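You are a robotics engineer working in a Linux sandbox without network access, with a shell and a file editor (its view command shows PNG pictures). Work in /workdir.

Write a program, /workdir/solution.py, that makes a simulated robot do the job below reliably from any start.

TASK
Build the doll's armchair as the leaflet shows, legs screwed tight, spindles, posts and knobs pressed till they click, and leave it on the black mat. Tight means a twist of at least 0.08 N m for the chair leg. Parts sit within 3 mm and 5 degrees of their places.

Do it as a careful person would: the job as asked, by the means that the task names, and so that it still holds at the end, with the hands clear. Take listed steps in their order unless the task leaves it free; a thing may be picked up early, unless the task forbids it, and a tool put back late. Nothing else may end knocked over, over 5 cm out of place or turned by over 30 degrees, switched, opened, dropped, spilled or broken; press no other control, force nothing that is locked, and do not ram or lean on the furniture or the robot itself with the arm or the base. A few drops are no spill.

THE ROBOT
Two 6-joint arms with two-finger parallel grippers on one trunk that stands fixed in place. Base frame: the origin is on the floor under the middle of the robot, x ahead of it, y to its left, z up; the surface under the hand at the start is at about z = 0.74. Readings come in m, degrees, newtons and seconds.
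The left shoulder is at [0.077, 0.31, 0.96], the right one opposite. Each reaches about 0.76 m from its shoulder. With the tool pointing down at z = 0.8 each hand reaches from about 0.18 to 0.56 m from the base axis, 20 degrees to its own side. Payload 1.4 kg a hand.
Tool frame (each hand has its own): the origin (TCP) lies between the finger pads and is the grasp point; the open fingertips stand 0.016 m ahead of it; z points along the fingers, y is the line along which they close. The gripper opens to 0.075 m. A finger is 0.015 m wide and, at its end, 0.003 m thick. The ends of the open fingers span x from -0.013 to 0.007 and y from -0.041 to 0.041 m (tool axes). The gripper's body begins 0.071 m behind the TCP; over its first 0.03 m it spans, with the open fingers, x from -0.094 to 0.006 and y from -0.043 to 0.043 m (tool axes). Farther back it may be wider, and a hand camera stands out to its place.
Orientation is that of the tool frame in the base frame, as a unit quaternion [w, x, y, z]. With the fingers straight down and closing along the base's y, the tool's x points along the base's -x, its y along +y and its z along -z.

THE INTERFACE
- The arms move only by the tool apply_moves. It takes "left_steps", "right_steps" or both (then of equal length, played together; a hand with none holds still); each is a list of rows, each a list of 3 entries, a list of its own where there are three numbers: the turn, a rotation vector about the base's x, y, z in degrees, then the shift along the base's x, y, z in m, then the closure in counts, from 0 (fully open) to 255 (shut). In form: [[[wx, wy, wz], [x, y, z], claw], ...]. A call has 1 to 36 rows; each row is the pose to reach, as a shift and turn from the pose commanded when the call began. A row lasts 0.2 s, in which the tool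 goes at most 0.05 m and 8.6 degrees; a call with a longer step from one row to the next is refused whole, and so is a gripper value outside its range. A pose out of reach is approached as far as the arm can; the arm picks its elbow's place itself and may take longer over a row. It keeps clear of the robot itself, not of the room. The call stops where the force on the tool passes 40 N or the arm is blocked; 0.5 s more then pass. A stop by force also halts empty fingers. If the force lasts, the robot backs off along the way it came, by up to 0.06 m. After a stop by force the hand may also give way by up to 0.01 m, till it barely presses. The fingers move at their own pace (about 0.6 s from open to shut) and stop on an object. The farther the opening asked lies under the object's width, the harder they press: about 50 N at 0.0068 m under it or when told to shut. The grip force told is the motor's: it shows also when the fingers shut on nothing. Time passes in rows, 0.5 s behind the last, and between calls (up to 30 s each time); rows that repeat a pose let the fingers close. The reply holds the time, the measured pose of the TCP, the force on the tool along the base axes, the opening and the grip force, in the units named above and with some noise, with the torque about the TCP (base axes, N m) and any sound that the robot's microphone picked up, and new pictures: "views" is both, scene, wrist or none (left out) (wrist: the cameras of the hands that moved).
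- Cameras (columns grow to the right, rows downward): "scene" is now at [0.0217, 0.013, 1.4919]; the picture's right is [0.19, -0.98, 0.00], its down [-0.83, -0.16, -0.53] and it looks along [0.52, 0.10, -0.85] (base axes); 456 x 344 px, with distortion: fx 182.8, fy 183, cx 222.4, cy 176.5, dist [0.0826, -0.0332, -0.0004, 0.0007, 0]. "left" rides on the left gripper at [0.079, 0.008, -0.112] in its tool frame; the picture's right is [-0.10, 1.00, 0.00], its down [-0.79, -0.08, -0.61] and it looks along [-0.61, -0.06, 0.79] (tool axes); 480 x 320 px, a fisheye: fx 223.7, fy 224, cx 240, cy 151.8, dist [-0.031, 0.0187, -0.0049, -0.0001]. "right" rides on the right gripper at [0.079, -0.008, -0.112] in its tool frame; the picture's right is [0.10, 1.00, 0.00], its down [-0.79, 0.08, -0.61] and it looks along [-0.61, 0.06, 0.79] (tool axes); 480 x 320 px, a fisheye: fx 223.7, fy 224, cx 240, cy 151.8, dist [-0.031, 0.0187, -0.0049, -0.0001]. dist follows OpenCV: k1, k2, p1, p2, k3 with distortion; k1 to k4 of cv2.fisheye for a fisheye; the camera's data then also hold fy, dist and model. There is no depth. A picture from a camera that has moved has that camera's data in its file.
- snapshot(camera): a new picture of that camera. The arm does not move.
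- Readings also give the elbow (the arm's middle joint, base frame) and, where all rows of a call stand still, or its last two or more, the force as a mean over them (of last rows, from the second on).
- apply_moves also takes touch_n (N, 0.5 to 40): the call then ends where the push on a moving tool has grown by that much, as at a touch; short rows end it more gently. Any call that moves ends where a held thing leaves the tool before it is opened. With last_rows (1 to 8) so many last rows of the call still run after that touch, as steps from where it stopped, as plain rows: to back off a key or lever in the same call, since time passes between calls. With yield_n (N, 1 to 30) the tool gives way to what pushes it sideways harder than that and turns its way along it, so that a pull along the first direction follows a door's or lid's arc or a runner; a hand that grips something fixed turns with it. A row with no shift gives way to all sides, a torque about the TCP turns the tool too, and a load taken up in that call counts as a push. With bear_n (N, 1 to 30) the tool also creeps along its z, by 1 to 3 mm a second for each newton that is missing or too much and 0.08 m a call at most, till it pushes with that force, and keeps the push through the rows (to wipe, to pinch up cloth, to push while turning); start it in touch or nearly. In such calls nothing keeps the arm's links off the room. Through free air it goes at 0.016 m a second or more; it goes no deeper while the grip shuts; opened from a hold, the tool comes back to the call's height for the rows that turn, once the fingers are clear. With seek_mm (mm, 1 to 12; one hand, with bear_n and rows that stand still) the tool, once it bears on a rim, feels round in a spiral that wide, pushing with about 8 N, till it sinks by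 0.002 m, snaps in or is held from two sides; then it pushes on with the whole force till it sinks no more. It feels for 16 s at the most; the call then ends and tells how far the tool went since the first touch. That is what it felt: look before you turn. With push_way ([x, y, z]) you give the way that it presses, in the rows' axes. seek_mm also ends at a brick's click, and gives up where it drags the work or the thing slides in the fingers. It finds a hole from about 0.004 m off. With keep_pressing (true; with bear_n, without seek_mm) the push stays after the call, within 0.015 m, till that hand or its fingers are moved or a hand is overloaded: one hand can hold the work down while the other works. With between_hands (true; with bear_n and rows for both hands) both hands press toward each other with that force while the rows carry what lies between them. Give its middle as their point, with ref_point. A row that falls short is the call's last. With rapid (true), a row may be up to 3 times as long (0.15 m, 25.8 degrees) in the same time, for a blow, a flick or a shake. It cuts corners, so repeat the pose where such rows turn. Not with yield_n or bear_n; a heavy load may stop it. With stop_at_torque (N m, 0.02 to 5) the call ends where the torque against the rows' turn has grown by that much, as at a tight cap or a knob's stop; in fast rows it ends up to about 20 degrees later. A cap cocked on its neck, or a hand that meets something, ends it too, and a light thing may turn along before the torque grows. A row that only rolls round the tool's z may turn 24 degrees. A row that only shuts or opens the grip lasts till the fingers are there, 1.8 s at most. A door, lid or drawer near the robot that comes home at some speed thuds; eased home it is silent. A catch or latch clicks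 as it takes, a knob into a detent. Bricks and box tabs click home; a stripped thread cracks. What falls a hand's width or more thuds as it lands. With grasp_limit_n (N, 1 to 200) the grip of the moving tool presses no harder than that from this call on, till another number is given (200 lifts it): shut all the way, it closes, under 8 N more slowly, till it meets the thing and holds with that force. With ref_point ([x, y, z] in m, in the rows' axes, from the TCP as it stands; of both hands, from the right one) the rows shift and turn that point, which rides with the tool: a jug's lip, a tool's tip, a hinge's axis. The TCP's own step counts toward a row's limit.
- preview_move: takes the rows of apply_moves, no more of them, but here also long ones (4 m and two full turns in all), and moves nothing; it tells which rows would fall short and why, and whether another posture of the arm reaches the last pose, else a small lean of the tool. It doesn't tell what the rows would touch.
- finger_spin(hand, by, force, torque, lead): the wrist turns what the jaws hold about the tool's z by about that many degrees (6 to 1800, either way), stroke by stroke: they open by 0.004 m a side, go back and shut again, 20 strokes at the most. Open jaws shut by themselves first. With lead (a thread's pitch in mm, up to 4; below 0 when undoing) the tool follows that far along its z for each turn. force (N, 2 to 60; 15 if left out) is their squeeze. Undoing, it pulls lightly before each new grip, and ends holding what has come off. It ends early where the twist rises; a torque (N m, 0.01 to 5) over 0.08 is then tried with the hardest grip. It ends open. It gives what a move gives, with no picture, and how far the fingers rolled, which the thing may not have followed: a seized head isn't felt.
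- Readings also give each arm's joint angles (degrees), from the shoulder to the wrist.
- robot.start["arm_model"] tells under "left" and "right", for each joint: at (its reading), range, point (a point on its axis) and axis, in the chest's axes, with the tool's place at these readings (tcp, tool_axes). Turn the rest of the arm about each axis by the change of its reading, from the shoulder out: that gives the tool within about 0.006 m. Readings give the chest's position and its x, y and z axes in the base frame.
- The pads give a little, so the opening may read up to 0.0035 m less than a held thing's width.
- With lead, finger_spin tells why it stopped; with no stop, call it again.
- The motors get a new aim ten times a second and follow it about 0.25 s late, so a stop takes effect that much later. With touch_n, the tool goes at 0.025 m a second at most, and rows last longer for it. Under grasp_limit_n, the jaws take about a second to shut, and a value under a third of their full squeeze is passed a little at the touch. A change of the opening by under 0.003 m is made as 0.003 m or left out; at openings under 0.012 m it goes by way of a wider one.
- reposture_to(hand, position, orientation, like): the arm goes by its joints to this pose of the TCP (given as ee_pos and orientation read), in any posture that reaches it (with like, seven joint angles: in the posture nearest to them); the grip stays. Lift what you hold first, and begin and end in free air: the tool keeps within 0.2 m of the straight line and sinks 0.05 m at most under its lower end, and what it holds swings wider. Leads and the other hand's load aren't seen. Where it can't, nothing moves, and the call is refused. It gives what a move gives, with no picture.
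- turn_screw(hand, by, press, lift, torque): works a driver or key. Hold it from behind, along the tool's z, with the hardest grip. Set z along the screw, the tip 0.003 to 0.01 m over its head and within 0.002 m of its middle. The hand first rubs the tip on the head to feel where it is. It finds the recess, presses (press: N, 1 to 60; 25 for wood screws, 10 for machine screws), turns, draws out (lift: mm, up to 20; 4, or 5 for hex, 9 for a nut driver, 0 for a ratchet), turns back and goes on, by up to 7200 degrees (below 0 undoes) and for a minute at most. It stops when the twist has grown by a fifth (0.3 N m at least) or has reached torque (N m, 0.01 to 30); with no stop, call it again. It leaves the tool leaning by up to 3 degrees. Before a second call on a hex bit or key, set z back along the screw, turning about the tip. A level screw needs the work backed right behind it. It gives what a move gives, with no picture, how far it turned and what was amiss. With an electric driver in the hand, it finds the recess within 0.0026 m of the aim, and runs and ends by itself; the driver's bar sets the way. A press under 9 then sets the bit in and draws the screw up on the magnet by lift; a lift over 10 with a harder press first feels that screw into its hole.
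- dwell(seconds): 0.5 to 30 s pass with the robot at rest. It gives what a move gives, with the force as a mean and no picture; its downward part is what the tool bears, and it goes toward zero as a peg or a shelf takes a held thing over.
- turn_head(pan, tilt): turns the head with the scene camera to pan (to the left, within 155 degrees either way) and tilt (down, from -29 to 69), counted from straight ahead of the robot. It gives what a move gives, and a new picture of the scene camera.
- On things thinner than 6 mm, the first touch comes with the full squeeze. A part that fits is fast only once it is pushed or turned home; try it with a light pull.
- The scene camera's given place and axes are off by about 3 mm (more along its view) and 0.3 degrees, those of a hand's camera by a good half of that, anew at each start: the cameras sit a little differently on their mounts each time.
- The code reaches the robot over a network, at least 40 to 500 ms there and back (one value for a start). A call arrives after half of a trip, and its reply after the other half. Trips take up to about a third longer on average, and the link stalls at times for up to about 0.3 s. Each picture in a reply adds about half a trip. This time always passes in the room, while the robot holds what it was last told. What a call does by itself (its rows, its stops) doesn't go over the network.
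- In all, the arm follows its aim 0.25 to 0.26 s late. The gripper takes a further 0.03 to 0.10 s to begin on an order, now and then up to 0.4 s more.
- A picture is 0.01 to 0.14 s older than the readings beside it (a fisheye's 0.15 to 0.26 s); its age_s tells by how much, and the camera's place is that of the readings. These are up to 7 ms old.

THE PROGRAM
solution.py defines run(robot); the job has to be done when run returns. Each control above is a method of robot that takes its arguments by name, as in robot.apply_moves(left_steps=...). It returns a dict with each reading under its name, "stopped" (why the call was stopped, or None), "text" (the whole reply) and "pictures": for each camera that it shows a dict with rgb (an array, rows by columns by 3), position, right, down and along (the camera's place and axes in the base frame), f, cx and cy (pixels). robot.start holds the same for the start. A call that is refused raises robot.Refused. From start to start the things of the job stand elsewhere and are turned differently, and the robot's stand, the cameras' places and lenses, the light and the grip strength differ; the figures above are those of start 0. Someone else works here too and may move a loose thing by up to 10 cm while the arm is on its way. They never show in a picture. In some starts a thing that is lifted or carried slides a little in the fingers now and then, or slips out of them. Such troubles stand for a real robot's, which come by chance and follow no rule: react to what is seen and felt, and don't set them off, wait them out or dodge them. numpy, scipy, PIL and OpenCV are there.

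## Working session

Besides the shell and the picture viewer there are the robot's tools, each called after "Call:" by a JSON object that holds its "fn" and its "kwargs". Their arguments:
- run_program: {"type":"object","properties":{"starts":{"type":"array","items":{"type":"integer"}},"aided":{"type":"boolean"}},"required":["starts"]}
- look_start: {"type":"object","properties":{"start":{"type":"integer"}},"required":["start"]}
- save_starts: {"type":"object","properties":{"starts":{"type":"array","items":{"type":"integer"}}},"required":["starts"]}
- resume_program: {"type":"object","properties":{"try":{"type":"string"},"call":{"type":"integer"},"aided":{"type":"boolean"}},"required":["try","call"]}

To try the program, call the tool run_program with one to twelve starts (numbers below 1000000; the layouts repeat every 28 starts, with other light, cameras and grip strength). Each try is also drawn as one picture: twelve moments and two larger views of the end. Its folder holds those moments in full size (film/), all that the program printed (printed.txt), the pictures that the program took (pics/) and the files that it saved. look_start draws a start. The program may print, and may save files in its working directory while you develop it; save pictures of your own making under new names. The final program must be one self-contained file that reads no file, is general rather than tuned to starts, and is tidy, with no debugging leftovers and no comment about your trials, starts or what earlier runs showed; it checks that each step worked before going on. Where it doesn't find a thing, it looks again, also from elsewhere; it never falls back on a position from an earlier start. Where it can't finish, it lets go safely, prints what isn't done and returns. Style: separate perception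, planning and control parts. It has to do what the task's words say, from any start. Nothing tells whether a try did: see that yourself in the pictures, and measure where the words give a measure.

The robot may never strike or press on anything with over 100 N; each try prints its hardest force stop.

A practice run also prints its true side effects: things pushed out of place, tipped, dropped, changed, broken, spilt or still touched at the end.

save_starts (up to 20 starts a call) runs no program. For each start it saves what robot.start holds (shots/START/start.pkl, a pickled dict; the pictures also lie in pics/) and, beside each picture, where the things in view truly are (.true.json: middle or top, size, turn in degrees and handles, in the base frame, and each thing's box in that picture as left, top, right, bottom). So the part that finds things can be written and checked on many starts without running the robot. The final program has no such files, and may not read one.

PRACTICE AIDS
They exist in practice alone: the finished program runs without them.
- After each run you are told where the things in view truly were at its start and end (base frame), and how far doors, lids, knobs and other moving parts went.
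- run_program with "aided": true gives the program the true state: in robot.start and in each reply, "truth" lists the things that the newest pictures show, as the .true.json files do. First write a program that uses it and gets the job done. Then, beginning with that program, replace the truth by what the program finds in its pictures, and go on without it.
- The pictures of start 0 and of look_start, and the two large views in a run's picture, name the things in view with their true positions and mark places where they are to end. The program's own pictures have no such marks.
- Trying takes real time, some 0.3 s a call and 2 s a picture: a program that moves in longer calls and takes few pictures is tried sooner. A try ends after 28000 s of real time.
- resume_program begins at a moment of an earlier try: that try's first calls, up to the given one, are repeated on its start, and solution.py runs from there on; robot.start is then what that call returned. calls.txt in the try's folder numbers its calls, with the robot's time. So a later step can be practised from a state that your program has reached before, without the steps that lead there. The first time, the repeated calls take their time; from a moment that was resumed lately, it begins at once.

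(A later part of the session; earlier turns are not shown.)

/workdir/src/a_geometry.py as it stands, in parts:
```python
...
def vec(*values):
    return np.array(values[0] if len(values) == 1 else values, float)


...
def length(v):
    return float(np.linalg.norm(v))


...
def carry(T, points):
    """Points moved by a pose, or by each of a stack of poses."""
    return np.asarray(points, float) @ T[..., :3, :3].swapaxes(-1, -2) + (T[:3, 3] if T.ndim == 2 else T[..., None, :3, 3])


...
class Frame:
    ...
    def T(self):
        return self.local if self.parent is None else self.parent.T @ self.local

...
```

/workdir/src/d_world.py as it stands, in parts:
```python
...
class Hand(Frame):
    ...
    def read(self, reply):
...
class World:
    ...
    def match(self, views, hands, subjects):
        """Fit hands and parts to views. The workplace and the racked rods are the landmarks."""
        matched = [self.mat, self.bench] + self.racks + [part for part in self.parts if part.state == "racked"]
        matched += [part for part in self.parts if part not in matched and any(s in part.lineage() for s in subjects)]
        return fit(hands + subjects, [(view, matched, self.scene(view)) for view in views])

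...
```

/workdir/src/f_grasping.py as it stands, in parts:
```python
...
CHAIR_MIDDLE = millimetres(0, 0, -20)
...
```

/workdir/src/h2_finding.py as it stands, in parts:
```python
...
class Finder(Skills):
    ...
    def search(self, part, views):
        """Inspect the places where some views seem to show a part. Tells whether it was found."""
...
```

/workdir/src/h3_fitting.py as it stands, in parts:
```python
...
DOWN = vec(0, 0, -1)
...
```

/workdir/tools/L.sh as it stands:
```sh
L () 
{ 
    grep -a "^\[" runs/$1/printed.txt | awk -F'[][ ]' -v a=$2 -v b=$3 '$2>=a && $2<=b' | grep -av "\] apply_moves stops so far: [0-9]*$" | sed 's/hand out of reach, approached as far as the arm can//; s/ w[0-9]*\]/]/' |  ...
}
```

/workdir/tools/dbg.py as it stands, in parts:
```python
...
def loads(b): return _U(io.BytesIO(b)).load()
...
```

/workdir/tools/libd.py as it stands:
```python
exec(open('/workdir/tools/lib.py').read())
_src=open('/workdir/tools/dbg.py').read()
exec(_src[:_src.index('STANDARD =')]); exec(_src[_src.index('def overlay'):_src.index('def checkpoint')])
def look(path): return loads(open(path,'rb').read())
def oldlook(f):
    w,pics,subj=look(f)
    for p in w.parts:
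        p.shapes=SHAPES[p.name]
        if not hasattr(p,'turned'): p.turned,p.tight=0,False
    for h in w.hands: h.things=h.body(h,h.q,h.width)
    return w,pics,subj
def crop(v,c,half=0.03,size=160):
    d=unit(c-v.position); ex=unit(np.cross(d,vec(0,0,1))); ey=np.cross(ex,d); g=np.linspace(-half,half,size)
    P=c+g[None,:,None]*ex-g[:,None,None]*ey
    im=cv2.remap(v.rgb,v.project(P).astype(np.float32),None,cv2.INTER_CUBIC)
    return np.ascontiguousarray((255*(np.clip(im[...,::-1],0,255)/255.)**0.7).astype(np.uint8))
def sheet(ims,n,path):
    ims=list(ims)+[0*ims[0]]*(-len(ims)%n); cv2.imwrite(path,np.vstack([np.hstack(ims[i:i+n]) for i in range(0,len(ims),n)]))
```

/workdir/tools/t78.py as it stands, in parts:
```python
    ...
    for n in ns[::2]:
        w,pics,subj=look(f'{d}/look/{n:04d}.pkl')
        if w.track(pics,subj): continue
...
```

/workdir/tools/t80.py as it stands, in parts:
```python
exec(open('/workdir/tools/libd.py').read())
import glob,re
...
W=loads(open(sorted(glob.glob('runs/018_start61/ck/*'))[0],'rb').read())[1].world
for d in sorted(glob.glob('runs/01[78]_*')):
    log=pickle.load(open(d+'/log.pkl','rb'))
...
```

Call:
{"fn": "run_program", "kwargs": {"starts": [4,11]}}

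```text
start 4: the program ran to its end; ended at 111 s after 42 calls; force stops 0; side effects: none; picture: runs/019_start4/film.png
truly, at the start (base frame, m): black mat top [0.43, -0.012, 0.742], turned -90.0 degrees; chair seat middle [0.45, -0.012, 0.757], turned 90.0 degrees; chair arm middle [0.333, 0.307, 0.747], turned 134.0 degrees; chair arm middle [0.51, 0.386, 0.747], turned 86.0 degrees; crest rail middle [0.314, -0.323, 0.753], turned 145.0 degrees; chair leg middle [0.54, 0.327, 0.796], turned 90.0 degrees; chair leg middle [0.54, 0.271, 0.796], turned 90.0 degrees; chair leg middle [0.54, 0.215, 0.796], turned 90.0 degrees; chair leg middle [0.54, 0.159, 0.796], turned 90.0 degrees; dark back spindle middle [0.43, -0.202, 0.826], turned -90.0 degrees; dark back spindle middle [0.43, -0.247, 0.826], turned -90.0 degrees; dark back spindle middle [0.43, -0.293, 0.826], turned -90.0 degrees; tall back post middle [0.54, -0.296, 0.84], turned -90.0 degrees; tall back post middle [0.54, -0.345, 0.84], turned -90.0 degrees; short arm post middle [0.54, -0.2, 0.789], turned -90.0 degrees; short arm post middle [0.54, -0.248, 0.789], turned -90.0 degrees
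truly, at the end (base frame, m): black mat top [0.43, -0.012, 0.742], turned -90.0 degrees; chair seat middle [0.45, -0.012, 0.757], turned 90.0 degrees; chair arm middle [0.333, 0.307, 0.747], turned 134.0 degrees; chair arm middle [0.51, 0.386, 0.747], turned 86.0 degrees; crest rail middle [0.314, -0.323, 0.753], turned 145.0 degrees; chair leg middle [0.54, 0.327, 0.796], turned 90.0 degrees; chair leg middle [0.54, 0.271, 0.796], turned 90.0 degrees; chair leg middle [0.54, 0.215, 0.796], turned 90.0 degrees; chair leg middle [0.54, 0.159, 0.796], turned 90.0 degrees; dark back spindle middle [0.43, -0.202, 0.826], turned -90.0 degrees; dark back spindle middle [0.43, -0.247, 0.826], turned -90.0 degrees; dark back spindle middle [0.43, -0.293, 0.826], turned -90.0 degrees; tall back post middle [0.54, -0.296, 0.84], turned -90.0 degrees; tall back post middle [0.54, -0.344, 0.84], turned -89.0 degrees; short arm post middle [0.54, -0.2, 0.789], turned -90.0 degrees; short arm post middle [0.54, -0.248, 0.789], turned -90.0 degrees
0. -0. -0.]
[26 48s w40] right [ 0.503  -0.3556  0.8843] q [-16.  24. 137. -49.  29.  -8.] lag [ 0.5  0.6 -0.5 -0.7 -0.3  0.3] F [-2.2  0.   1.6] M [0.01 0.05 0.05] w 29.8 miss [ 1.8 -1.3  1.7] [-0.  -0.2 -0.3]
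[27 48s w41] look 0.87/741 | r  r[-0.04 -0.12 -0.23] t[-1.9  0.3 -1.3] | tall post 0.85 r[0.12 0.53 0.  ] t[ 0.2  0.1 -0.1]
[28 50s w43] right [ 0.5304 -0.3475  0.8749] q [-13.  30. 130. -46.  27.  -7.] lag [ 0.5  0.6 -0.3  0.  -0.6  0.3] F [-3.   0.   0.3] M [-0.03 -0.05  0.06] w 29.8 miss [ 1.  -0.7 -0.2] [ 0.2  0.3 -0. ]
[28 50s w43]   settle True [ 1.  -0.7 -0.2]
[29 52s w44] ##  took right  tall post held [ 0.541 -0.345  0.84 ] x15 z[0.01 0.   1.  ] lean 74 w 10.5
[30 59s w49] ## force 10 lag (0.08113552884938192, 16.725362722431022) peak [-13.  34. 132. -35.  24.  -7.] calls 1 stop None F [-3.1 -0.5  1. ] pos [ 0.5312 -0.3477  0.8741]
[31 66s w55] ## force 14 lag (0.11378204215467826, 23.316505598944232) peak [-13.  35. 133. -31.  24.  -7.] calls 1 stop None F [-2.4 -0.4  1. ] pos [ 0.5321 -0.3474  0.8739]
[32 73s w61] ## force 18 lag (0.14593574389024125, 30.257074090313697) peak [-13.  36. 134. -27.  23.  -7.] calls 1 stop None F [-0.2 -0.5  0.3] pos [ 0.5329 -0.3473  0.8743]
[33 81s w67] ## force 22 lag (0.1770643679132131, 36.85250847324892) peak [-13.  38. 135. -22.  23.  -7.] calls 1 stop None F [-0.6  0.6 -1.3] pos [ 0.5331 -0.3473  0.8745]
[34 86s w72] ## force 22 lag (0.1771524041195898, 36.82928029555281) peak [-13.  38. 135. -23.  23.  -7.] calls 1 stop None F [ 1.2 -1.4 -0.9] pos [ 0.5334 -0.347   0.8746]
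[35 93s w78] ## force 26 lag (0.20781291882019454, 43.5062552519143) peak [-13.  39. 136. -18.  22.  -8.] calls 1 stop None F [-0.7  0.1 -0.8] pos [ 0.5339 -0.3471  0.8745]
[36 98s w83] apply_moves stopped in row 22 (right hand): the arm was blocked; the commanded pose is now the measured one
[36 98s w83] ## force 30 lag (0.23222706371625446, 50.68307963889533) peak [-13.  40. 137. -14.  22.  -8.] calls 1 stop stopped in row 22 (right hand): the arm was blocked; the commanded pose is now the measured one F [-5.8  0.6  3.6] pos [ 0.529  -0.3456  0.8724]
[38 103s w86] right [ 0.4734 -0.3522  0.8675] q [-17.  22. 140. -42.  30.  -8.] lag [-0.9 -1.2  1.7 -3.6  0.8 -1.2] F [ 1.8  0.2 -3. ] M [ 0.   -0.01 -0.02] w 30.7 miss [ -3.9   5.6 -12.6] [1.7 3.9 0.2]
[42 111s w91] ## undone ['4 x leg', '3 x spindle', '2 x tall post', '2 x short post', '2 x arm', '1 x crest', '2 x knob', 'standing the chair on the mat']
[42 111s w91] ## END cpu 4

start 11: the program ran to its end; ended at 129 s after 41 calls; force stops 0; side effects: none; picture: runs/019_start11/film.png
truly, at the start (base frame, m): black mat top [0.33, 0.088, 0.742], turned -90.0 degrees; chair seat middle [0.352, 0.095, 0.757], turned 87.0 degrees; chair arm middle [0.366, 0.305, 0.747], turned 15.0 degrees; chair arm middle [0.203, 0.473, 0.747], turned 21.0 degrees; crest rail middle [0.443, -0.331, 0.753], turned -163.0 degrees; chair leg middle [0.44, 0.427, 0.796], turned 90.0 degrees; chair leg middle [0.44, 0.371, 0.796], turned 90.0 degrees; chair leg middle [0.44, 0.315, 0.796], turned 90.0 degrees; chair leg middle [0.44, 0.259, 0.796], turned 90.0 degrees; dark back spindle middle [0.33, -0.102, 0.826], turned -90.0 degrees; dark back spindle middle [0.33, -0.147, 0.826], turned -90.0 degrees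; dark back spindle middle [0.33, -0.193, 0.826], turned -90.0 degrees; tall back post middle [0.44, -0.196, 0.84], turned -90.0 degrees; tall back post middle [0.44, -0.245, 0.84], turned -90.0 degrees; short arm post middle [0.44, -0.1, 0.789], turned -90.0 degrees; short arm post middle [0.44, -0.148, 0.789], turned -90.0 degrees
truly, at the end (base frame, m): black mat top [0.33, 0.088, 0.742], turned -90.0 degrees; chair seat middle [0.352, 0.095, 0.757], turned 87.0 degrees; chair arm middle [0.366, 0.305, 0.747], turned 15.0 degrees; chair arm middle [0.203, 0.473, 0.747], turned 21.0 degrees; crest rail middle [0.443, -0.331, 0.753], turned -163.0 degrees; chair leg middle [0.44, 0.427, 0.796], turned 90.0 degrees; chair leg middle [0.44, 0.371, 0.796], turned 90.0 degrees; chair leg middle [0.44, 0.315, 0.796], turned 90.0 degrees; chair leg middle [0.44, 0.259, 0.796], turned 90.0 degrees; dark back spindle middle [0.33, -0.102, 0.826], turned -90.0 degrees; dark back spindle middle [0.33, -0.147, 0.826], turned -90.0 degrees; dark back spindle middle [0.33, -0.193, 0.826], turned -90.0 degrees; tall back post middle [0.44, -0.196, 0.84], turned -90.0 degrees; tall back post middle [0.44, -0.244, 0.84], turned -90.0 degrees; short arm post middle [0.44, -0.1, 0.789], turned -90.0 degrees; short arm post middle [0.44, -0.148, 0.789], turned -90.0 degrees
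[22 50s w40] ## cost 0.5677503093587193 tall post racked [ 0.442 -0.246  0.84 ] x0 z[0. 0. 1.]
[25 56s w45] look 0.82/818 | r  r[ 0.2   0.52 -0.07] t[-0.2 -3.7 -2.6] | tall post 0.83 r[ 0.04  0.5  -0.  ] t[ 0.2 -0.  -0.1]
[26 59s w46] right [ 0.4145 -0.2729  0.8825] q [-17.  10. 152. -40.  58. -25.] lag [ 0.2  0.7 -1.5  0.8  0.2 -0.4] F [-3.2  0.1  1.4] M [0.05 0.01 0.09] w 30.2 miss [-0.5  0.4 -0.3] [-0.  -0.1 -0.6]
[27 59s w47] look 0.85/755 | r  r[-0.21 -0.04 -0.07] t[-0.2 -0.7  0.6] | tall post 0.86 r[0.04 0.51 0.  ] t[ 0.2  0.2 -0.1]
[28 64s w49] right [ 0.4341 -0.253   0.8747] q [-12.  14. 149. -44.  54. -22.] lag [ 0.4  0.8 -1.  -0.5 -0.4  0.4] F [-3.1 -0.4  2.2] M [-0.03  0.05  0.02] w 30.2 miss [-1.3 -0.4 -0.5] [-0.   0.2 -0. ]
[28 64s w49]   settle True [-1.3 -0.4 -0.5]
[29 65s w50] ##  took right  tall post held [ 0.443 -0.245  0.84 ] x45 z[0.01 0.01 1.  ] lean 74 w 10.7
[30 72s w56] ## force 10 lag (0.05613943861625553, 12.689020536770284) peak [-11.  17. 150. -36.  50. -22.] calls 1 stop None F [ 0.  -0.5  0.9] pos [ 0.4362 -0.2531  0.8739]
[31 80s w62] ## force 14 lag (0.07796313736449714, 18.15283209185291) peak [-11.  18. 151. -33.  49. -22.] calls 1 stop None F [-1.8 -0.9  0.5] pos [ 0.4363 -0.2531  0.874 ]
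[32 87s w69] ## force 18 lag (0.10089576176376074, 23.61071354725093) peak [-11.  19. 152. -30.  47. -22.] calls 1 stop None F [-2.3  0.5 -0.1] pos [ 0.437  -0.2532  0.8742]
[33 95s w75] ## force 22 lag (0.12279481332779622, 28.56444998841294) peak [-11.  20. 152. -26.  46. -22.] calls 1 stop None F [-2.5 -2.1  0.2] pos [ 0.4369 -0.2526  0.8742]
[34 101s w81] ## force 22 lag (0.12271727867677251, 28.579746726180666) peak [-11.  20. 152. -26.  46. -22.] calls 1 stop None F [-2.3 -0.3  1.2] pos [ 0.4369 -0.2526  0.8741]
[35 108s w88] ## force 26 lag (0.14525110897108548, 33.672841658943476) peak [-11.  21. 153. -23.  45. -22.] calls 1 stop None F [-2.6 -0.5  1.3] pos [ 0.4373 -0.2526  0.874 ]
[36 116s w95] ## force 30 lag (0.16707256475452162, 38.90932176186206) peak [-11.  22. 154. -20.  43. -22.] calls 1 stop None F [-2.7  0.2  1. ] pos [ 0.4373 -0.2526  0.874 ]
[38 122s w99] right [ 0.3997 -0.2875  0.8876] q [-21.   6. 152. -31.  62. -31.] lag [-0.3 -0.4  0.1  1.1  0.7 -0.7] F [ 2.5  0.6 -1.3] M [ 0.   -0.05 -0.08] w 30.7 miss [-1.7  0.5 -0.8] [0. 0. 0.]
[41 129s w103] ## undone ['4 x leg', '3 x spindle', '2 x tall post', '2 x short post', '2 x arm', '1 x crest', '2 x knob', 'standing the chair on the mat']
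[41 129s w103] ## END cpu 4
```

```bash
cd /workdir && cat src/b1_models.py | sed -n 1,130p
```

```text
# ======================================================================================
# Models of the kit, the workplace and the hands. Shapes are in millimetres.
# Every part goes on along its own -z. The seat's origin is the middle of its top; x runs to its back.
# ======================================================================================

TABLE = 0.74
MAT_TOP = TABLE + 0.002
MAT_SIDE = 0.25
BENCH_SPAN = vec([(-0.225, -0.48), (0.48, 0.48)])

# Log ratios of red to green and of green to blue, and a quarter of the log brightness, all against the bench.
TINTS = {"bench": (0, 0, 0), "mat": (0.18, -0.22, -0.1), "border": (0.38, 0.1, 0.11), "rack": (0.41, 0.13, 0.03),
         "paper": (0.24, -0.17, 0.05), "maple": (0.36, 0.1, 0.07), "cherry": (0.63, 0.11, 0.03),
         "walnut": (0.52, 0.14, -0.11), "robot": (0.19, -0.16, -0.15), "steel": (0.23, -0.18, 0.08),
         "gold": (0.33, -0.02, 0.2)}


def millimetres(*values):
    return vec(*values) / 1000


def through(x, y, bottom, top, radius):
    return [Hole(x, y, top, radius, 1), Hole(x, y, bottom, radius, -1)]


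STUDS = mirrored([(-55.5, 64), (58.5, 64)])
SPINDLE_HOLES = [(53, 30), (53, 0), (53, -30)]
TALL_POST_HOLES = mirrored([(53, 64)])
SHORT_POST_HOLES = mirrored([(-35, 64)])
POST_FOOT = [(0, 3.7), (12, 3.7), (12.01, 8.9), (18, 8.9), (21.5, 6.3), (28, 8.1), (36, 9), (44, 8.5), (56.5, 6.2), (62, 8.4), (66, 8.8)]

SHAPES = {
    "seat": [Board(mirrored([(-75, 71.5), (-63.3, 84), (64.6, 80), (75, 69.6)]), -18, 0, "cherry")]
    + [Turning([(-29, 2), (-18, 2)], "steel", (x, y, 0)) for x, y in STUDS]
    + [Hole(x, y, 0, 3.1, 1) for x, y in SPINDLE_HOLES] + [Hole(x, y, 0, 4.2, 1) for x, y in TALL_POST_HOLES + SHORT_POST_HOLES],
    "leg": [Turning([(0, 11.8), (20, 11.6), (24.5, 8.2), (29.5, 10.2), (35, 8.2), (44, 10.1), (52, 11.7), (60, 11.9),
                     (72, 9.8), (83, 7.6), (87, 9), (100, 6.7)], "maple")],
    "spindle": [Turning([(0, 2.5), (12, 2.5), (12.01, 4.7), (22, 5.6), (28, 4.3), (45, 5.9), (60, 6.4), (72, 5.9), (90, 4.2),
                         (97, 5.2), (104, 4.3), (125, 3.7), (145, 3.1), (145.01, 2.6), (156, 2.6)], "walnut")],
    "tall post": [Turning(POST_FOOT + [(66.01, 6), (146, 6), (146.01, 4), (184, 4)], "maple")],
    "short post": [Turning(POST_FOOT + [(66.01, 4), (82, 4)], "maple")],
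    "arm": [Board(mirrored([(-63.7, 8), (-56, 15), (56.5, 12.6), (63.7, 7)]), 0, 14, "cherry")]
    + through(-39.5, 0, 0, 14, 4.3) + through(48.5, 0, 0, 14, 6.2),
    "crest": [Board(mirrored([(-10, 76.3), (-6.3, 80), (6.3, 80), (10, 76.3)]), 0, 26, "cherry")]
    + through(0, 64, 0, 26, 4.4) + through(0, -64, 0, 26, 4.4) + [Inlay(x, 18, 86, 6) for x in (-10, 10)],
    "knob": [Turning([(0, 8), (3, 9.1), (7, 9.5), (11, 9.3), (15, 8.3), (19, 5.9), (24, 1.8)], "walnut"), Hole(0, 0, 0, 4.5, -1)],
}

# The least turn about its z that leaves a part as it was; zero for a turned part.
SYMMETRY = {name: 0 if isinstance(shapes[0], Turning) else 180 if name == "crest" else 360 for name, shapes in SHAPES.items()}


class Seating(NamedTuple):
    """A place on the chair: what goes there, its pose when home, and the heights above that at which it may catch on a rim."""
    name: str
    pose: np.ndarray
    mouths: np.ndarray


def seatings(name, places, height, *mouths, turned=0):
    return [Seating(name, pose(millimetres(x, y, height)) @ turn(x=turned), millimetres(mouths)) for x, y in places]


LEG_SEATINGS = seatings("leg", STUDS, -18, 11, turned=180)
UPPER_SEATINGS = [seatings("spindle", SPINDLE_HOLES, -12, 12), seatings("tall post", TALL_POST_HOLES, -12, 12),
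                  seatings("short post", SHORT_POST_HOLES, -12, 12), seatings("arm", mirrored([(4.5, 64)]), 54, 118, 80, 16),
                  seatings("crest", [(53, 0)], 134, 38, 10), seatings("knob", TALL_POST_HOLES, 160, 12)]


def lying(name, foot, head):
    """The pose of a turned part that rests on its side, touching at two heights of its profile."""
    shape = SHAPES[name][0]
    (low, high), (wide, narrow) = millimetres(foot, head), shape.radius_at(millimetres(foot, head))
    return on_table(name, turn(y=90 + math.degrees(math.atan2(wide - narrow, high - low))))


def resting(balls, middle, T):
    """Something made of balls and turned like this, resting on the plane z = 0 with its middle over the origin."""
    balls = carry_probes(T, balls)
    return shift(*-carry(T, middle)[:2], -(balls[:, 2] - balls[:, 3]).min()) @ T


def on_table(name, T):
    return resting(SHAPES[name][0].probes, SHAPES[name][0].centre, T)


# The ways in which each part can lie on the bench, and how far the chair has turned over when it lies on its side.
SIDE_ANGLE = 96.0
RESTS = {"leg": [lying("leg", 5, 60), on_table("leg", np.eye(4))],
         "spindle": [lying("spindle", 60, 97)],
         "tall post": [lying("tall post", 66, 146), lying("tall post", 36, 66)],
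         "short post": [lying("short post", 16, 66)],
         "arm": [on_table("arm", np.eye(4)), on_table("arm", turn(x=90))],
         "crest": [on_table("crest", turn(y=angle)) for angle in (0, 90, -90, 180)],
         "knob": [lying("knob", 6, 9), on_table("knob", np.eye(4)), on_table("knob", turn(y=110))]}

# A rack: its middle from the mat's middle, its size, the height of the rods' feet, their pitch, and the rods.
RACKS = [((110, 256), (52, 221, 28), 6, 56, ["leg"] * 4),
         ((0, -235), (36, 128, 20), 8, 46, ["spindle"] * 3),
         ((110, -260), (44, 188, 20), 8, 48, ["tall post"] * 2 + ["short post"] * 2)]

MAT = [Board(oblong(250, 250), 0, 2, "mat")]
CHAIR_ROOM = [Turning([(0, 120), (100, 135), (190, 135), (200, 115), (300, 115)], None)]
BENCH = [Board(mirrored([(-210.5, 464.5), (465, 464.5)]), -1, 0, "bench")]
BENCH_BORDER = [Board(mirrored([(-225, 480), (480, 480)]), -30, -0.2, "border")]
NEIGHBOURS = [Board([(x, side * y) for x in (-300, 700) for y in (545, 1000)], -30, 30, None) for side in (1, -1)]
LEAFLET = [Solid(millimetres(mirrored([(0, 212, 0), (152, 212, 263), (170, 212, 0)])), "paper")]
PEDESTAL = [Board(mirrored([(-70, 405), (157, 405)]), 600, 893, "robot"), Turning([(893, 40), (1450, 25)], "robot", (-40, 0, 0))]


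def finger_shapes(side):
    """One finger, in the tool's axes, with its pad in the plane y = 0."""
    knuckle = [(5, -0.5, -8), (5, 6.9, -8), (-22, -0.5, -8), (-22, 6.9, -8)]
    root = [(x, y, -50.7) for x in (5, -65) for y in (3.3, 24.5)]
    tip = [(x, y, 16) for x in (5, -5.3) for y in (0, 2.9)] + [(-13.3, 0, 7.7), (-13.3, 3.9, 7.7)]
    carrier = [(x, y, z) for x in (5, -90) for y in (3.3, 25) for z in (-58, -71)]
    return [Solid(millimetres(corners) * (1, side, 1), "robot") for corners in (tip + knuckle, knuckle + root, root + carrier)]


FINGERS = {side: finger_shapes(side) for side in (1, -1)}
HOUSING = [Board(mirrored([(-94, 43), (6, 43)]), -92, -63, "robot"), Turning([(-200, 30), (-92, 30)], "robot", (-44, 0, 0))]
CAMERA = [Board(mirrored([(64, 22), (98, 22)]), -135, -100, "robot"), Board(mirrored([(-20, 12), (64, 12)]), -135, -112, "robot")]

# The arm's links: the number of the joint that carries each, its place there, and its shapes.
LINKS = [(1, np.eye(4), [Turning([(-40, 42), (305, 42)], "robot")]),
         (2, shift(z=0.06) @ turn(y=90), [Turning([(-45, 48), (30, 48), (50, 33), (210, 33), (220, 42), (285, 42)], "robot")]),
         (3, shift(z=0.025) @ turn(y=90), [Turning([(0, 40), (74, 40)], "robot")]),
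         (3, shift(0.074), [Turning([(-35, 36), (100, 38)], "robot")])]
```

```bash
cd /workdir && . tools/L.sh; L 018_start56 372 402 170 | grep -av "settle\|^\[[0-9 a-z]*\] \(left\|right\) " | head -40; grep -a "## took\|##  took\|put down\|inspect" runs/018_start56/printed.txt | cut -c1-150 | head -30
```

```text
[372 884s] ## carry_by_leg left tipped 0.0 to r[-78.68  35.53 -39.23] t[407.2  -0.9 827.3]
[375 914s] look 0.79/885 | l  r[-0.   -0.38 -0.04] t[ 0.  -0.6  0. ] | seat 0.78 r[-0.07 -0.03 -0.16] t[ 0.9 -0.3  0.2]
[377 917s] look 0.76/918 | l  r[-0.03  0.16 -0.03] t[0.8 0.1 0.1] | seat 0.73 r[-0.02  0.03  0.06] t[0.1 0.1 0.1]
[379 921s] ##  took left  seat held [0.422 0.008 0.751] x-28 z[-0. -0. -1.] lean 60 w 21.5
[382 923s] look 0.80/954 0.88/571 | l  r[ 0.08 -0.05  0.15] t[-0.2 -0.4  0.2] | seat 0.78 r[ 0.21 -0.03  0.19] t[-0.  -0.3  0.5]
[385 929s] look 0.81/986 0.91/545 | l  r[-0.13  0.35 -0.03] t[ 0.1  0.9 -0.4] | seat 0.81 r[ 0.16 -0.06  0.01] t[-0.1 -0.2  0.1]
[388 936s] look 0.81/1028 0.92/456 | l  r[-0.22 -0.17 -0.04] t[-0.8  0.2 -1.7] | seat 0.81 r[-9.95  4.5  -6.83] t[14.3 18.5 -8.5]
[391 944s] look 0.50/1161 0.81/378 | l  r[-0.3   0.2  -0.26] t[-3.2  0.3 -0.4] | seat 0.14 r[ 0.36  2.41 -2.68] t[5.8 0.4 5.8]
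[391 944s] look 0.54/1146 0.84/363 | l  r[-0.3   0.21 -0.23] t[-3.1  0.4 -0.5] | seat 0.15 r[-4.28  2.95 -8.15] t[15.2 16.2 -5.1]
[391 944s] look 0.89/588 0.92/312 | l  r[-0.3   0.2  -0.24] t[-3.1  0.4 -0.4]
[398 977s] look 0.55/962 0.89/360 | l  r[0.13 0.36 0.01] t[2.2 0.  0.6] | seat 0.11 r[ 1.04 -2.57 -0.07] t[2.  0.2 1.4]
[398 977s] look 0.60/880 0.90/358 | l  r[0.14 0.35 0.01] t[2.3 0.  0.6] | seat 0.13 r[ 5.03 -1.97 -1.18] t[ 4.1  0.2 -1.8]
[398 977s] look 0.85/577 0.93/346 | l  r[0.13 0.36 0.01] t[ 2.2 -0.   0.6]
[398 977s] ## TROUBLE the seat is not where it should be look < carry_by_leg < stand_chair < persist
[402 980s] look 0.93/345 0.86/572 | l  r[-0.12 -0.04  0.1 ] t[-0.3 -0.1  0.5]
[30 66s w108] ##  inspect [ 0.244 -0.091  0.753] True crest loose [ 0.245 -0.084  0.753] x171 z[0. 0. 1.]
[32 74s w117] ##  inspect [0.374 0.168 0.747] True arm loose [0.376 0.164 0.747] x-40 z[0. 0. 1.]
[34 78s w126] ##  inspect [ 0.589 -0.008  0.747] True arm loose [ 0.586 -0.007  0.747] x94 z[0. 0. 1.]
[36 85s w136] ##  inspect [0.674 0.332 0.749] True knob loose [0.673 0.333 0.749] x39 z[0.77 0.63 0.  ]
[38 92s w149] ##  inspect [0.354 0.434 0.749] True knob loose [0.355 0.436 0.749] x25 z[0.91 0.42 0.  ]
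[46 114s w197] ##  took right askew arm held [ 0.586 -0.007  0.747] x94 z[-0. -0.  1.] lean 37 w 27.4
[53 138s w243] ##  put down arm loose [ 0.321 -0.211  0.747] x90 z[0. 0. 1.]
[55 142s w253] ##  inspect [ 0.321 -0.211  0.747] True arm loose [ 0.32  -0.212  0.747] x70 z[0. 0. 1.]
[62 164s w319] ##  took left  leg held [0.539 0.156 0.796] x15 z[0.01 0.   1.  ] lean 45 w 21.5
[136 345s w621] ##  took left  leg held [0.538 0.214 0.796] x45 z[0.01 0.   1.  ] lean 29 w 21.8
[231 554s w960] ##  took left  leg held [0.537 0.27  0.796] x-60 z[-0. -0.  1.] lean 15 w 21.5
[304 722s w1214] ##  took left  leg held [0.537 0.326 0.796] x-0 z[0. 0. 1.] lean 15 w 21.5
[379 921s w1525] ##  took left  seat held [0.422 0.008 0.751] x-28 z[-0. -0. -1.] lean 60 w 21.5
```

```bash
cd /workdir && . tools/L.sh; L 018_start56 379 398 200 | grep -av look; python3 - <<'E'
import cv2,numpy as np
ims=[cv2.imread(f'/workdir/runs/018_start56/look/{n:04d}.jpg') for n in (385,388,391,398)]
ims=[cv2.resize(i,None,fx=.45,fy=.45,interpolation=cv2.INTER_AREA) for i in ims]
cv2.imwrite('/tmp/s.png',np.vstack([np.hstack(ims[:2]),np.hstack(ims[2:])]))
E
sed -n 215,485p src/f_grasping.py | sed -n '/Turning the chair\|turn the chair\|turning the chair/,$p' | head -5; grep -n "^def \|^class \|^# Plan" src/f_grasping.py
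```

```text
[379 921s] ##  took left  seat held [0.422 0.008 0.751] x-28 z[-0. -0. -1.] lean 60 w 21.5
[380 923s] left [0.5018 0.0406 0.8185] q [-17.  50.  83.  22. -55.  57.] lag [-0.4 -1.5 -0.6  0.1  0.5 -0.1] F [-0.1 -0.1 -6.7] M [ 0.07 -0.34  0.01] w 21.5 miss [-2.   0.3 -5.7] [ 0.2  1.  -0.1]
[383 929s] left [ 0.4749 -0.0012  0.8842] q [-31.  40.  76.  41. -26.  66.] lag [-0.4 -1.1 -0.9 -0.1  0.5  0.3] F [ 4.6 -1.7 -5. ] M [-0.03 -0.19  0.03] w 21.5 miss [-2.4  1.4 -4.1] [ 0.5  0.8 -0.2]
[386 936s] left [ 0.4226 -0.0627  0.9233] q [-52.  40.  70.  49.  13.  71.] lag [-0.2  1.4 -0.8 -0.3  1.2  0.6] F [-2.6  4.4 -2.6] M [-0.18  0.2   0.06] w 21.5 miss [-4.6 -0.9  3.6] [-0.2  0.7 -0.5]
[389 944s] left [ 0.3893 -0.1005  0.9234] q [-67.  61.  48.  66.  55.  71.] lag [ 0.   2.3 -0.   1.4 -4.2 -2.1] F [-0.4  5.9 -0.2] M [-0.14  0.   -0.01] w 21.5 miss [ 4.7 -4.  25.8] [ 0.  -4.  -0.8]
[393 971s] left [ 0.3924 -0.0986  0.9204] q [-65.  48.  72.  42.  48.  80.] lag [ 0.6  1.1  1.7 -0.1 -5.8 -2.7] F [ 2.2 -7.8  4. ] M [0.21 0.25 0.09] w 21.5 miss [ 6.9 -3.3 34.9] [ 1.4 -5.5 -0.7]
[396 977s] left [ 0.3509 -0.1034  0.9494] q [-70.  44.  70.  52.  48.  73.] lag [-0.4 -1.  -0.9  0.5  0.8 -0.3] F [ 1.   0.5 -1.7] M [-0.05  0.05 -0.05] w 41.4 miss [-1.1 -0.2 -3.9] [ 0.3  0.5 -0.1]
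# Planning: turning the chair over. By a leg it is laid on its side; by the seat's edge it is stood up.
# ======================================================================================

CHAIR_MIDDLE = millimetres(0, 0, -20)
HOVER = 0.01
4:# Planning: how to hold each part, where to set it down for a new grip, and where to look from.
16:class Grip(NamedTuple):
24:class Site(NamedTuple):
32:class Move(NamedTuple):
41:def grip_on(point, width, cost, lean, bearing=0, pad=(-2, 0, 4)):
46:def rod_grips(name, *holds):
58:def board_grips(points, width, bearings, leans):
76:def strain(hand, q):
85:def tightness(room):
89:def stations(tools, lift):
94:def posture_cost(hand, q):
99:def rough_cost(hand, tools, lift):
108:def best_hold(world, part, hand, grip, site):
123:def resting_places(world, part):
141:def askew_grips(world, hand, part):
160:class Holds:
218:def plan_carry(world, part, target):
234:def plan_clearing(world, part):
243:def viewpoint(world, hand, point, others=None, distance=0.2, across=None, part=None):
269:def plan_strokes(world, leg):
293:# Planning: turning the chair over. By a leg it is laid on its side; by the seat's edge it is stood up.
302:class Turnover(NamedTuple):
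311:def cheapest(options):
315:def hovering(world, rotations, middles):
324:def turnover_paths(world, rotvec, ends, swivels, swivel_first):
336:def path_costs(hand, grip, paths):
343:def is_free(world, option, exits):
353:def stances(world):
372:def lying_side(chair):
377:def tipped_back(side, angle):
382:def lowering(chair, tool, side, tipped):
389:def landings(world, goals, side):
406:def plan_standing(world, ways, tried=120):
420:def leg_carries(world, legs, rotvec):
440:def plan_from(world, carried, plan, *arguments):
448:def plan_laying(world, ways):
467:def plan_shifting(world, ways):
473:def plan_turnover(world):
```

View /tmp/s.png

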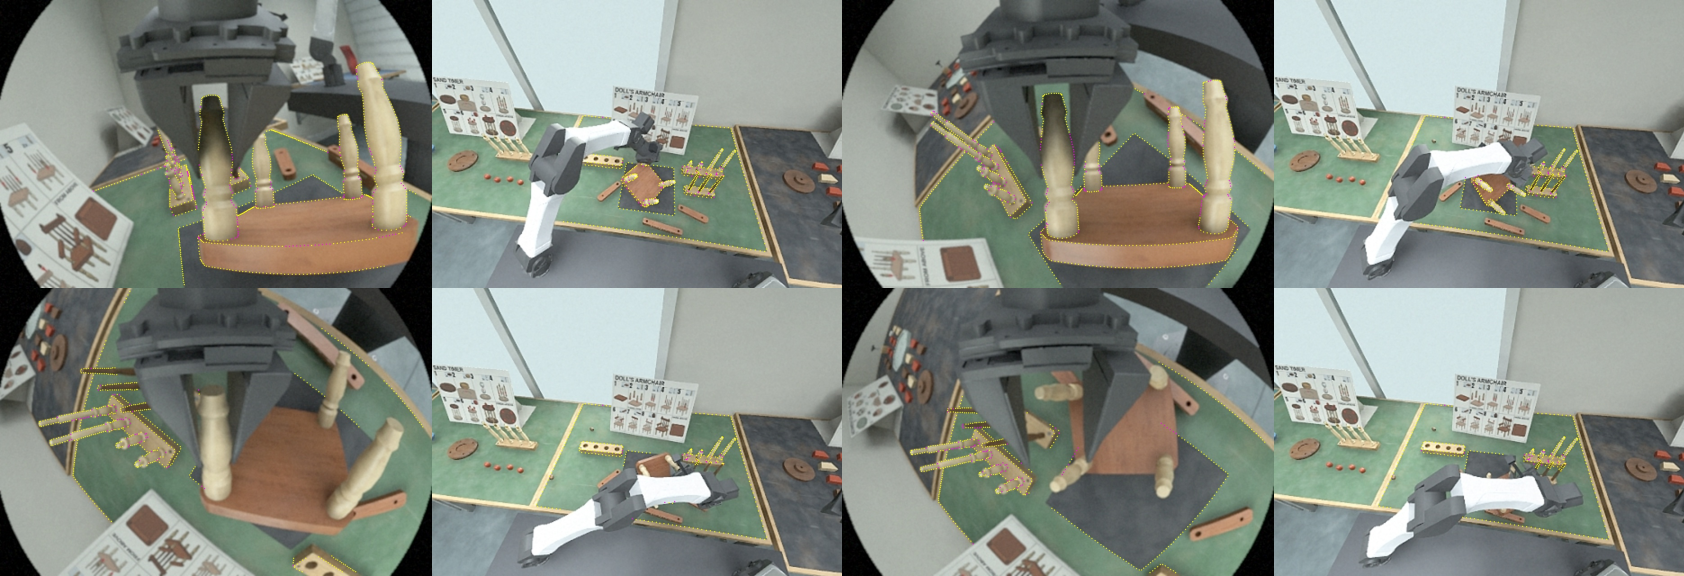

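```bash
cd /workdir && sed -n 292,485p src/f_grasping.py
```

```text
# ======================================================================================
# Planning: turning the chair over. By a leg it is laid on its side; by the seat's edge it is stood up.
# ======================================================================================

CHAIR_MIDDLE = millimetres(0, 0, -20)
HOVER = 0.01
FORK_OPENING = 0.04
SIDES = (0, 90, 180, 270)


class Turnover(NamedTuple):
    """A carry of the chair along a path of its poses. If it is stood up, it ends on two feet, tipped by some degrees."""
    cost: float
    hand: Hand
    grip: Grip
    path: np.ndarray
    tipped: float = 0.0


def cheapest(options):
    return sorted((option for option in options if np.isfinite(option.cost)), key=lambda option: option.cost)


def hovering(world, rotations, middles):
    """Poses of the chair, turned like this and with its middle over these points, in which it just touches the mat."""
    balls = world.balls(world.chair)
    poses = rotations.copy()
    poses[..., :2, 3] = middles[..., :2] - (rotations[..., :3, :3] @ CHAIR_MIDDLE)[..., :2]
    poses[..., 2, 3] = MAT_TOP - (rotations[..., 2, :3] @ balls[:, :3].T - balls[:, 3]).min(-1)
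    return poses


def turnover_paths(world, rotvec, ends, swivels, swivel_first):
    """Paths on which the chair turns about one of its own axes, swivels about the vertical and comes to end points."""
    share = np.linspace(0, 1, 13)
    moved, tipped = np.clip([2.4 * share - 0.2, 2 * share - 1] if swivel_first else [1.2 * share - 0.1] * 2, 0, 1)
    start = carry(world.chair.T, CHAIR_MIDDLE)
    tips = np.array([pose(rotation=world.chair.T[:3, :3]) @ turn(*rotvec * part) for part in tipped])
    paths = hovering(world, turns(2, np.outer(swivels, moved)) @ tips, start + (ends - start)[:, None] * moved[:, None])
    paths[:, 0] = world.chair.T
    paths[:, 1:-1, 2, 3] += HOVER + 0.025 * (1 - tipped[1:-1]) * swivel_first
    return paths


def path_costs(hand, grip, paths):
    """How awkward it is to carry the chair along each of some paths."""
    q = hand.rough_joints(np.concatenate([paths[:, :1] @ grip.pose @ shift(z=-BACK_OFF), paths @ grip.pose], 1))
    steps = np.abs(np.diff(q, axis=1)).max((1, 2))
    return strain(hand, q).max(1) + (6 / leeway(q).min(1).clip(1)) ** 2 + np.where(steps < 50, steps / 100, np.inf)


def is_free(world, option, exits):
    """Whether the hand and the chair touch nothing on a path, nor the hand when it is backed off at some of its poses."""
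    space = Space(world, option.hand, option.grip.width + 2 * FINGER_GAP, world.assembly(world.chair), others=[], bare=True)
    tools = option.path @ option.grip.pose
    if space.clearance_at(np.concatenate([tools, tools[exits] @ shift(z=-BACK_OFF)])).min() < 0.006:
        return False
    room = clearance(carry_probes(option.path, world.balls(world.chair)), space.obstacles)
    return room[1:].min() > min(0.01, room[0] - 0.001)


def stances(world):
    """Upright poses of the chair with all its feet on the mat, and how hard the rest of the job is in each."""
    offsets = np.linspace(-0.044, 0.044, 9)
    middles = vec([world.station.position + (x, y, 0) for x in offsets for y in offsets])
    yaws = turns(2, np.arange(-75, 61, 15))
    poses = hovering(world, np.repeat(yaws, len(middles), 0), np.tile(middles, (len(yaws), 1)))
    feet = carry(inverse(world.station.T) @ poses, millimetres([(x, y, 0) for x, y in STUDS]))
    edge = MAT_SIDE / 2 - np.abs(feet[..., :2]).max((1, 2))
    poses, costs = poses[edge > 0.016][::2], 0.02 / edge[edge > 0.016][::2]
    for seating in sum(UPPER_SEATINGS[1:], []):
        places, hardness = (poses @ seating.pose)[:, None] @ SPINS[seating.name][::3], []
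        for hand, grip in itertools.product(world.hands, GRIPS[seating.name]):
            if grip.cost < AWKWARD:
                cost = rough_cost(hand, (places @ grip.pose).reshape(-1, 4, 4), seating.mouths[0] + 0.02)
                hardness.append(cost.reshape(len(poses), -1).min(1) + grip.cost + 2 * (hand is not world.hand_for(seating.name)))
        costs += np.min(hardness, axis=0).clip(0, 20) / 2
    return poses, costs


def lying_side(chair):
    """For the chair on its side: the bearing, in its own axes, of the seat's edge that is uppermost."""
    return 90 * round(heading(chair.T[2, :3]) / 90) % 360


def tipped_back(side, angle):
    """The upright chair, in its own axes, tipped so that one side rises and the feet of the other stay down."""
    return turn_about(turn(z=side)[:3, :3] @ millimetres(-70 if side % 180 else -63, 0, -118), turn(z=side - 90)[:3, 0] * angle)


def lowering(chair, tool, side, tipped):
    """The chair's pose on its four feet, and the tool's way there while the raised edge of the seat rests on one finger."""
    poses = chair @ inverse(tipped_back(side, tipped)) @ np.array([tipped_back(side, angle) for angle in np.linspace(tipped, 0, 4)])
    edge = carry(poses, turn(z=side)[:3, 0][None] * 0.08 + (0, 0, -0.018))[:, 0]
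    return poses[-1], [shift(z=tipped / 5000) @ pose(point - edge[0]) @ tool for point in edge[1:]]


def landings(world, goals, side):
    """The free ways to set the chair on two feet by one edge of its seat, the best first. Their paths are the last pose alone."""
    rim, (poses, costs), options = turn(z=side) @ shift(0.074 if side % 180 else 0.067, 0, -0.009), goals, []
    for hand in world.hands:
        space = Space(world, hand, FORK_OPENING, world.assembly(world.chair), others=[], bare=True)
        for slant, roll, tipped in itertools.product((-20, 0, 20), (90, -90), (12, 20, 24)):
            grip, tilt = Grip(rim @ turn(z=slant) @ turn(y=-90) @ turn(z=roll), 0.018, abs(slant) / 40), tipped_back(side, tipped)
            low = lowering(tilt, tilt @ grip.pose, side, tipped)[1][-1]
            tools = poses[:, None] @ np.array([tilt @ grip.pose, low, low @ shift(z=-0.035)])
            cost = costs + grip.cost + tipped / 30 + strain(hand, hand.rough_joints(tools)).max(1)
            some = np.argsort(cost)[:min(30, np.isfinite(cost).sum())]
            room = space.clearance_at(tools[some].reshape(-1, 4, 4)).reshape(-1, 3).min(1)
            options += [Turnover(cost[i] + extra, hand, grip, poses[i:i + 1] @ tilt, tipped)
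                        for i, extra in zip(some, 2 * tightness(room - 0.004))]
    return cheapest(options)


def plan_standing(world, ways, tried=120):
    """How to stand up the chair that lies on its side, by one of the first so many landings; None if there is no way."""
    options = []
    for way in ways[:tried]:
        end = way.path[-1]
        rotvec = swing(end[2, :3], world.chair.T[2, :3])
        swivels = wrap(heading(end[:3, 0]) - heading((world.chair.T @ turn(*rotvec))[:3, 0])) + vec(0, 360, -360)
        swivels = swivels[np.abs(swivels) < 215]
        paths = turnover_paths(world, rotvec, np.tile(carry(end, CHAIR_MIDDLE), (len(swivels), 1)), swivels, True)
        costs = way.cost + path_costs(way.hand, way.grip, paths) / 2 + np.abs(swivels) / 300
        options += [way._replace(cost=cost, path=path) for cost, path in zip(costs, paths)]
    return next((option for option in cheapest(options)[:tried // 3] if is_free(world, option, [0])), None)


def leg_carries(world, legs, rotvec):
    """Free ways, the best first, to take the chair by one of some legs to the mat's middle, tipping it about an axis of its own."""
    ends, swivels = map(vec, zip(*[(world.station.position + (x, y, 0), swivel) for x in (-0.035, 0, 0.035) for y in (-0.035, 0, 0.035)
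                                   for swivel in range(-60, 61, 20)]))
    paths = turnover_paths(world, rotvec, ends, swivels, not rotvec.any())
    costs = np.abs(swivels) / 100 + 8 * np.linalg.norm(origin(paths[:, -1])[:, :2] - world.station.position[:2], axis=1)
    options, reached, upright = [], [], world.chair.T[2, 2] > 0
    for leg, hand in itertools.product(legs, world.hands):
        space = Space(world, hand, 0.023 + 2 * FINGER_GAP, [world.occupant(leg)], others=[], bare=True)
        for lean, bearing in itertools.product((-60, -45, 45, 60), range(0, 360, 30)):
            grip = grip_on((0, 0, 54), 23, 0.3 * (lean < 0), lean + 180 * upright, bearing)
            grip = grip._replace(pose=leg.pose @ grip.pose)
            if space.clearance_at(stations(world.chair.T @ grip.pose, 0)[:3]).min() > 0.006:
                options += [Turnover(cost, hand, grip, path) for cost, path in zip(costs + grip.cost + path_costs(hand, grip, paths), paths)]
    for option in cheapest(options)[:400 * len(legs)]:
        if not any(np.allclose(option.path[-1], end) for end in reached) and is_free(world, option, [0, -1]):
            reached.append(option.path[-1])
            yield option


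def plan_from(world, carried, plan, *arguments):
    """A plan for the chair as it will lie after some carry."""
    now, world.chair.local = world.chair.local, carried.path[-1]
    onward = plan(world, *arguments)
    world.chair.local = now
    return onward


def plan_laying(world, ways):
    """How best to lay the upturned chair on its side, given the landings for each side; None if there is no way.

    The chair hangs from the leg that its weight tightens.
    """
    plans = []
    for side in sorted((side for side in ways if ways[side]), key=lambda side: ways[side][0].cost):
        if plans and min(plan.cost for plan in plans) < ways[side][0].cost + 2:
            break
        downward, axis = turn(z=side + 180)[:3, 0], turn(z=side + 90)[:3, 0]
        leg = min(LEG_SEATINGS, key=lambda seating: origin(seating.pose) @ (downward - axis))
        for tried, option in enumerate(leg_carries(world, [leg], axis * SIDE_ANGLE), 1):
            onward = plan_from(world, option, plan_standing, ways[side])
            plans += [option._replace(cost=option.cost + onward.cost)] if onward else []
            if tried == 12 or onward and tried >= 4:
                break
    return min(plans, key=lambda plan: plan.cost, default=None)


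def plan_shifting(world, ways):
    """How to move the upturned chair to where it can be laid on its side; None if there is no way."""
    options = itertools.islice(leg_carries(world, LEG_SEATINGS, np.zeros(3)), 25)
    return next((option for option in options if plan_from(world, option, plan_laying, ways)), None)


def plan_turnover(world):
    """The next carry that brings the chair nearer to standing on the mat."""
    goals, upward = stances(world), world.chair.T[2, 2]
    if upward < -0.9:
        ways = {side: landings(world, goals, side) for side in SIDES}
        turnover = plan_laying(world, ways) or plan_shifting(world, ways)
    elif upward < 0.9:
        turnover = plan_standing(world, landings(world, goals, lying_side(world.chair)), 900)
    else:
        turnover = next(leg_carries(world, LEG_SEATINGS, np.zeros(3)), None)
    if turnover is None:
        raise Stuck("no way to stand the chair on the mat")
    return turnover
```

```bash
cd /workdir && cat > tools/t81.py <<'E'
exec(open('/workdir/tools/libd.py').read())
import re
for d in sorted(glob.glob('runs/01[78]_*')):
    txt=open(d+'/printed.txt',errors='ignore').read().split('\n')
    for i,l in enumerate(txt):
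        m=re.match(r'\[(\d+) .*## (carry_by_leg|lay_down|stand_up) (\w+)',l)
        if not m: continue
        ns=[]; took=None
        for k in txt[i+1:]:
            if '##  took' in k: took=k
            elif '##' in k: break
            elif took and ' look ' in k:
                n=int(k[1:k.index(' ')])
                if n not in ns: ns.append(n)
        out=[]; first=None
        for n in ns:
            w,pics,sub=loads(open(f'{d}/look/{n:04d}.pkl','rb').read()); c=w.chair
            if c.state!='held': continue
            h=c.parent; first=c.local if first is None else first
            tq=np.cross(carry(c.T,CHAIR_MIDDLE)-h.position-h.T[:3,2]*0.004,DOWN*3.3)@h.T[:3,:3]
            sw=[x for x in txt if x.startswith(f'[{n} ') and 'seat' in x][0]; sw=re.search(r'seat ([\d.]+) r\[(.*?)\]',sw); 
            out.append('%4.0f/%3.0f%s'%(1000*tq[1],length(vec([float(x) for x in sw[2].split()])),'!' if float(sw[1])<.45 else ' '))
        if took: print(d[5:].replace('start',''),m[2][:5],m[3][0],took[took.index('lean'):],*out,'TROUBLE' in k and k[k.index('TROUBLE')+8:][:30] or '')
E
python3 tools/t81.py
```

```text
017_29 lay_d r lean 60 w 21.6  -90/  1  -120/  1  -114/  2   -81/  0  
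017_29 stand l lean 4 w 17.7    2/  0     5/  0     3/  0    -1/  0  
017_31 lay_d l lean 60 w 21.5  -54/  0   -90/  0   -98/  0   -81/  0  
017_31 stand l lean 19 w 17.8  -11/  0   -10/  0   -10/  0    -4/  0  
017_33 lay_d l lean 60 w 21.7  274/  7   171/  9   -27/  0  -162/  8  
017_33 stand l lean 20 w 17.7   -3/  0    -2/  0    -2/  1    -3/  0  
017_35 lay_d l lean 60 w 21.4  -61/  0   -93/  0  -103/  0   -85/  0  
017_35 stand r lean 19 w 17.9  -10/  0   -11/  0   -10/  0    -2/  0  
017_36 lay_d r lean 60 w 21.6  -87/  0  -119/  0  -115/  0   -81/  0  
017_36 stand l lean 5 w 17.6   -1/  0    -0/  0    -0/  0    -2/  0  
017_37 lay_d l lean 60 w 21.6  -56/  1   -89/ 10  -102/  7  -104/  0  
017_37 stand l lean 19 w 17.8   -8/  0   -10/  0    -8/  0    -4/  0  
017_38 lay_d r lean 45 w 21.5  -92/  1  -122/  0  -114/  0   -83/  0  
017_38 stand l lean 4 w 17.7    3/  0     6/  0     4/  0    -0/  0  
017_42 lay_d l lean 60 w 21.6  -59/  0   -87/  4!  -98/  1!  -75/  8! the seat is not where it shoul
017_42 lay_d l lean 60 w 21.6  278/  2   174/  4   -22/  0  -164/  9  
017_42 stand l lean 21 w 17.7   -2/  0     1/  0     1/  0     0/  0  
017_46 lay_d r lean 60 w 21.6  -91/  1  -121/  6  -116/  3   -94/  1  
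017_46 stand l lean 4 w 17.7   -3/  0     0/  0    -2/  0    -3/  0  
017_47 lay_d l lean 60 w 21.6  271/  4   167/  6   -19/  7  -150/  2  
017_47 stand l lean 4 w 17.7   -2/  0     2/  0     2/  0    -2/  0  
017_51 lay_d l lean 60 w 21.4  -56/  0   -92/  0  -102/  0   -84/  0  
017_51 stand l lean 19 w 17.8   -9/  0   -10/  0    -8/  0    -4/  0  
018_56 carry l lean 60 w 21.5   88/  0     6/  0   -99/ 13  -170/  4! the seat is not where it shoul
018_58 carry r lean 60 w 21.6  -91/  1  -120/  6  -111/  8  -115/  6  
018_58 stand l lean 4 w 17.7    0/  0  the seat is not where it shoul
018_58 stand l lean 5 w 17.7   -1/  0     1/  0     0/  0    -2/  0  
018_60 carry l lean 60 w 21.5  273/  3   172/  4   -25/  0  -167/  5  
018_60 stand l lean 18 w 17.8  -10/  0   -10/  0    -8/  0    -3/  0  
018_61 carry l lean 60 w 21.6  265/  4   170/  5   -20/  0  -155/  6  
018_61 stand l lean 4 w 17.7   -1/  0     1/  0    -1/  0     1/  0  
018_62 carry l lean 45 w 21.6   91/  0    10/  0   -98/  0  -157/  0  
018_62 stand l lean 19 w 17.7   -6/  0    -7/  0    -5/  0    -1/  0  
018_63 carry l lean 45 w 21.5  -59/  1   -92/  3  -102/  5   -93/  1  
018_63 stand l lean 19 w 17.8  -11/  0   -12/  0   -14/  0    -7/  0  
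018_67 carry l lean 45 w 21.5 -273/  3  -266/ 12  -261/ 11  -262/  4  
018_67 carry r lean 45 w 21.5  -54/  0   -90/  0  -102/  0   -87/  0  
018_67 stand l lean 5 w 17.8   -7/  0    -9/  0    -3/  0    -3/  0  
018_68 carry l lean 45 w 21.5   87/  0     8/  0   -98/  4  -160/  6  
018_68 stand l lean 5 w 17.8   -6/  0    -5/  0    -3/  0     0/  0  
018_69 carry r lean 60 w 21.5  -89/  0  -119/  0  -112/  1   -80/  0  
018_69 stand l lean 4 w 17.7    4/  0     4/  0     3/  0     2/  0  
018_71 carry l lean 45 w 21.4   93/  0    16/  0   -90/  1  -152/  3! the seat is not where it shoul
018_71 carry l lean 60 w 21.4  275/  5   176/  5   -16/  0  -157/  5  
018_71 stand l lean 19 w 17.8  -14/  1   -16/  0   -12/  0    -4/  0  
018_72 carry l lean 45 w 21.6   94/  0    15/  0   -92/  9  -160/  3! the seat is not where it shoul
018_72 carry r lean 45 w 21.6  283/  4   180/  6   -17/  3  -168/ 10  
018_72 stand l lean 19 w 17.6  -11/  0   -12/  0   -11/  0    -5/  0  
018_81 carry l lean 60 w 21.4  270/  4   167/  6   -25/  3  -161/  6  
018_81 stand l lean 4 w 17.8   -2/  1     0/  0     1/  0    -0/  0  
```

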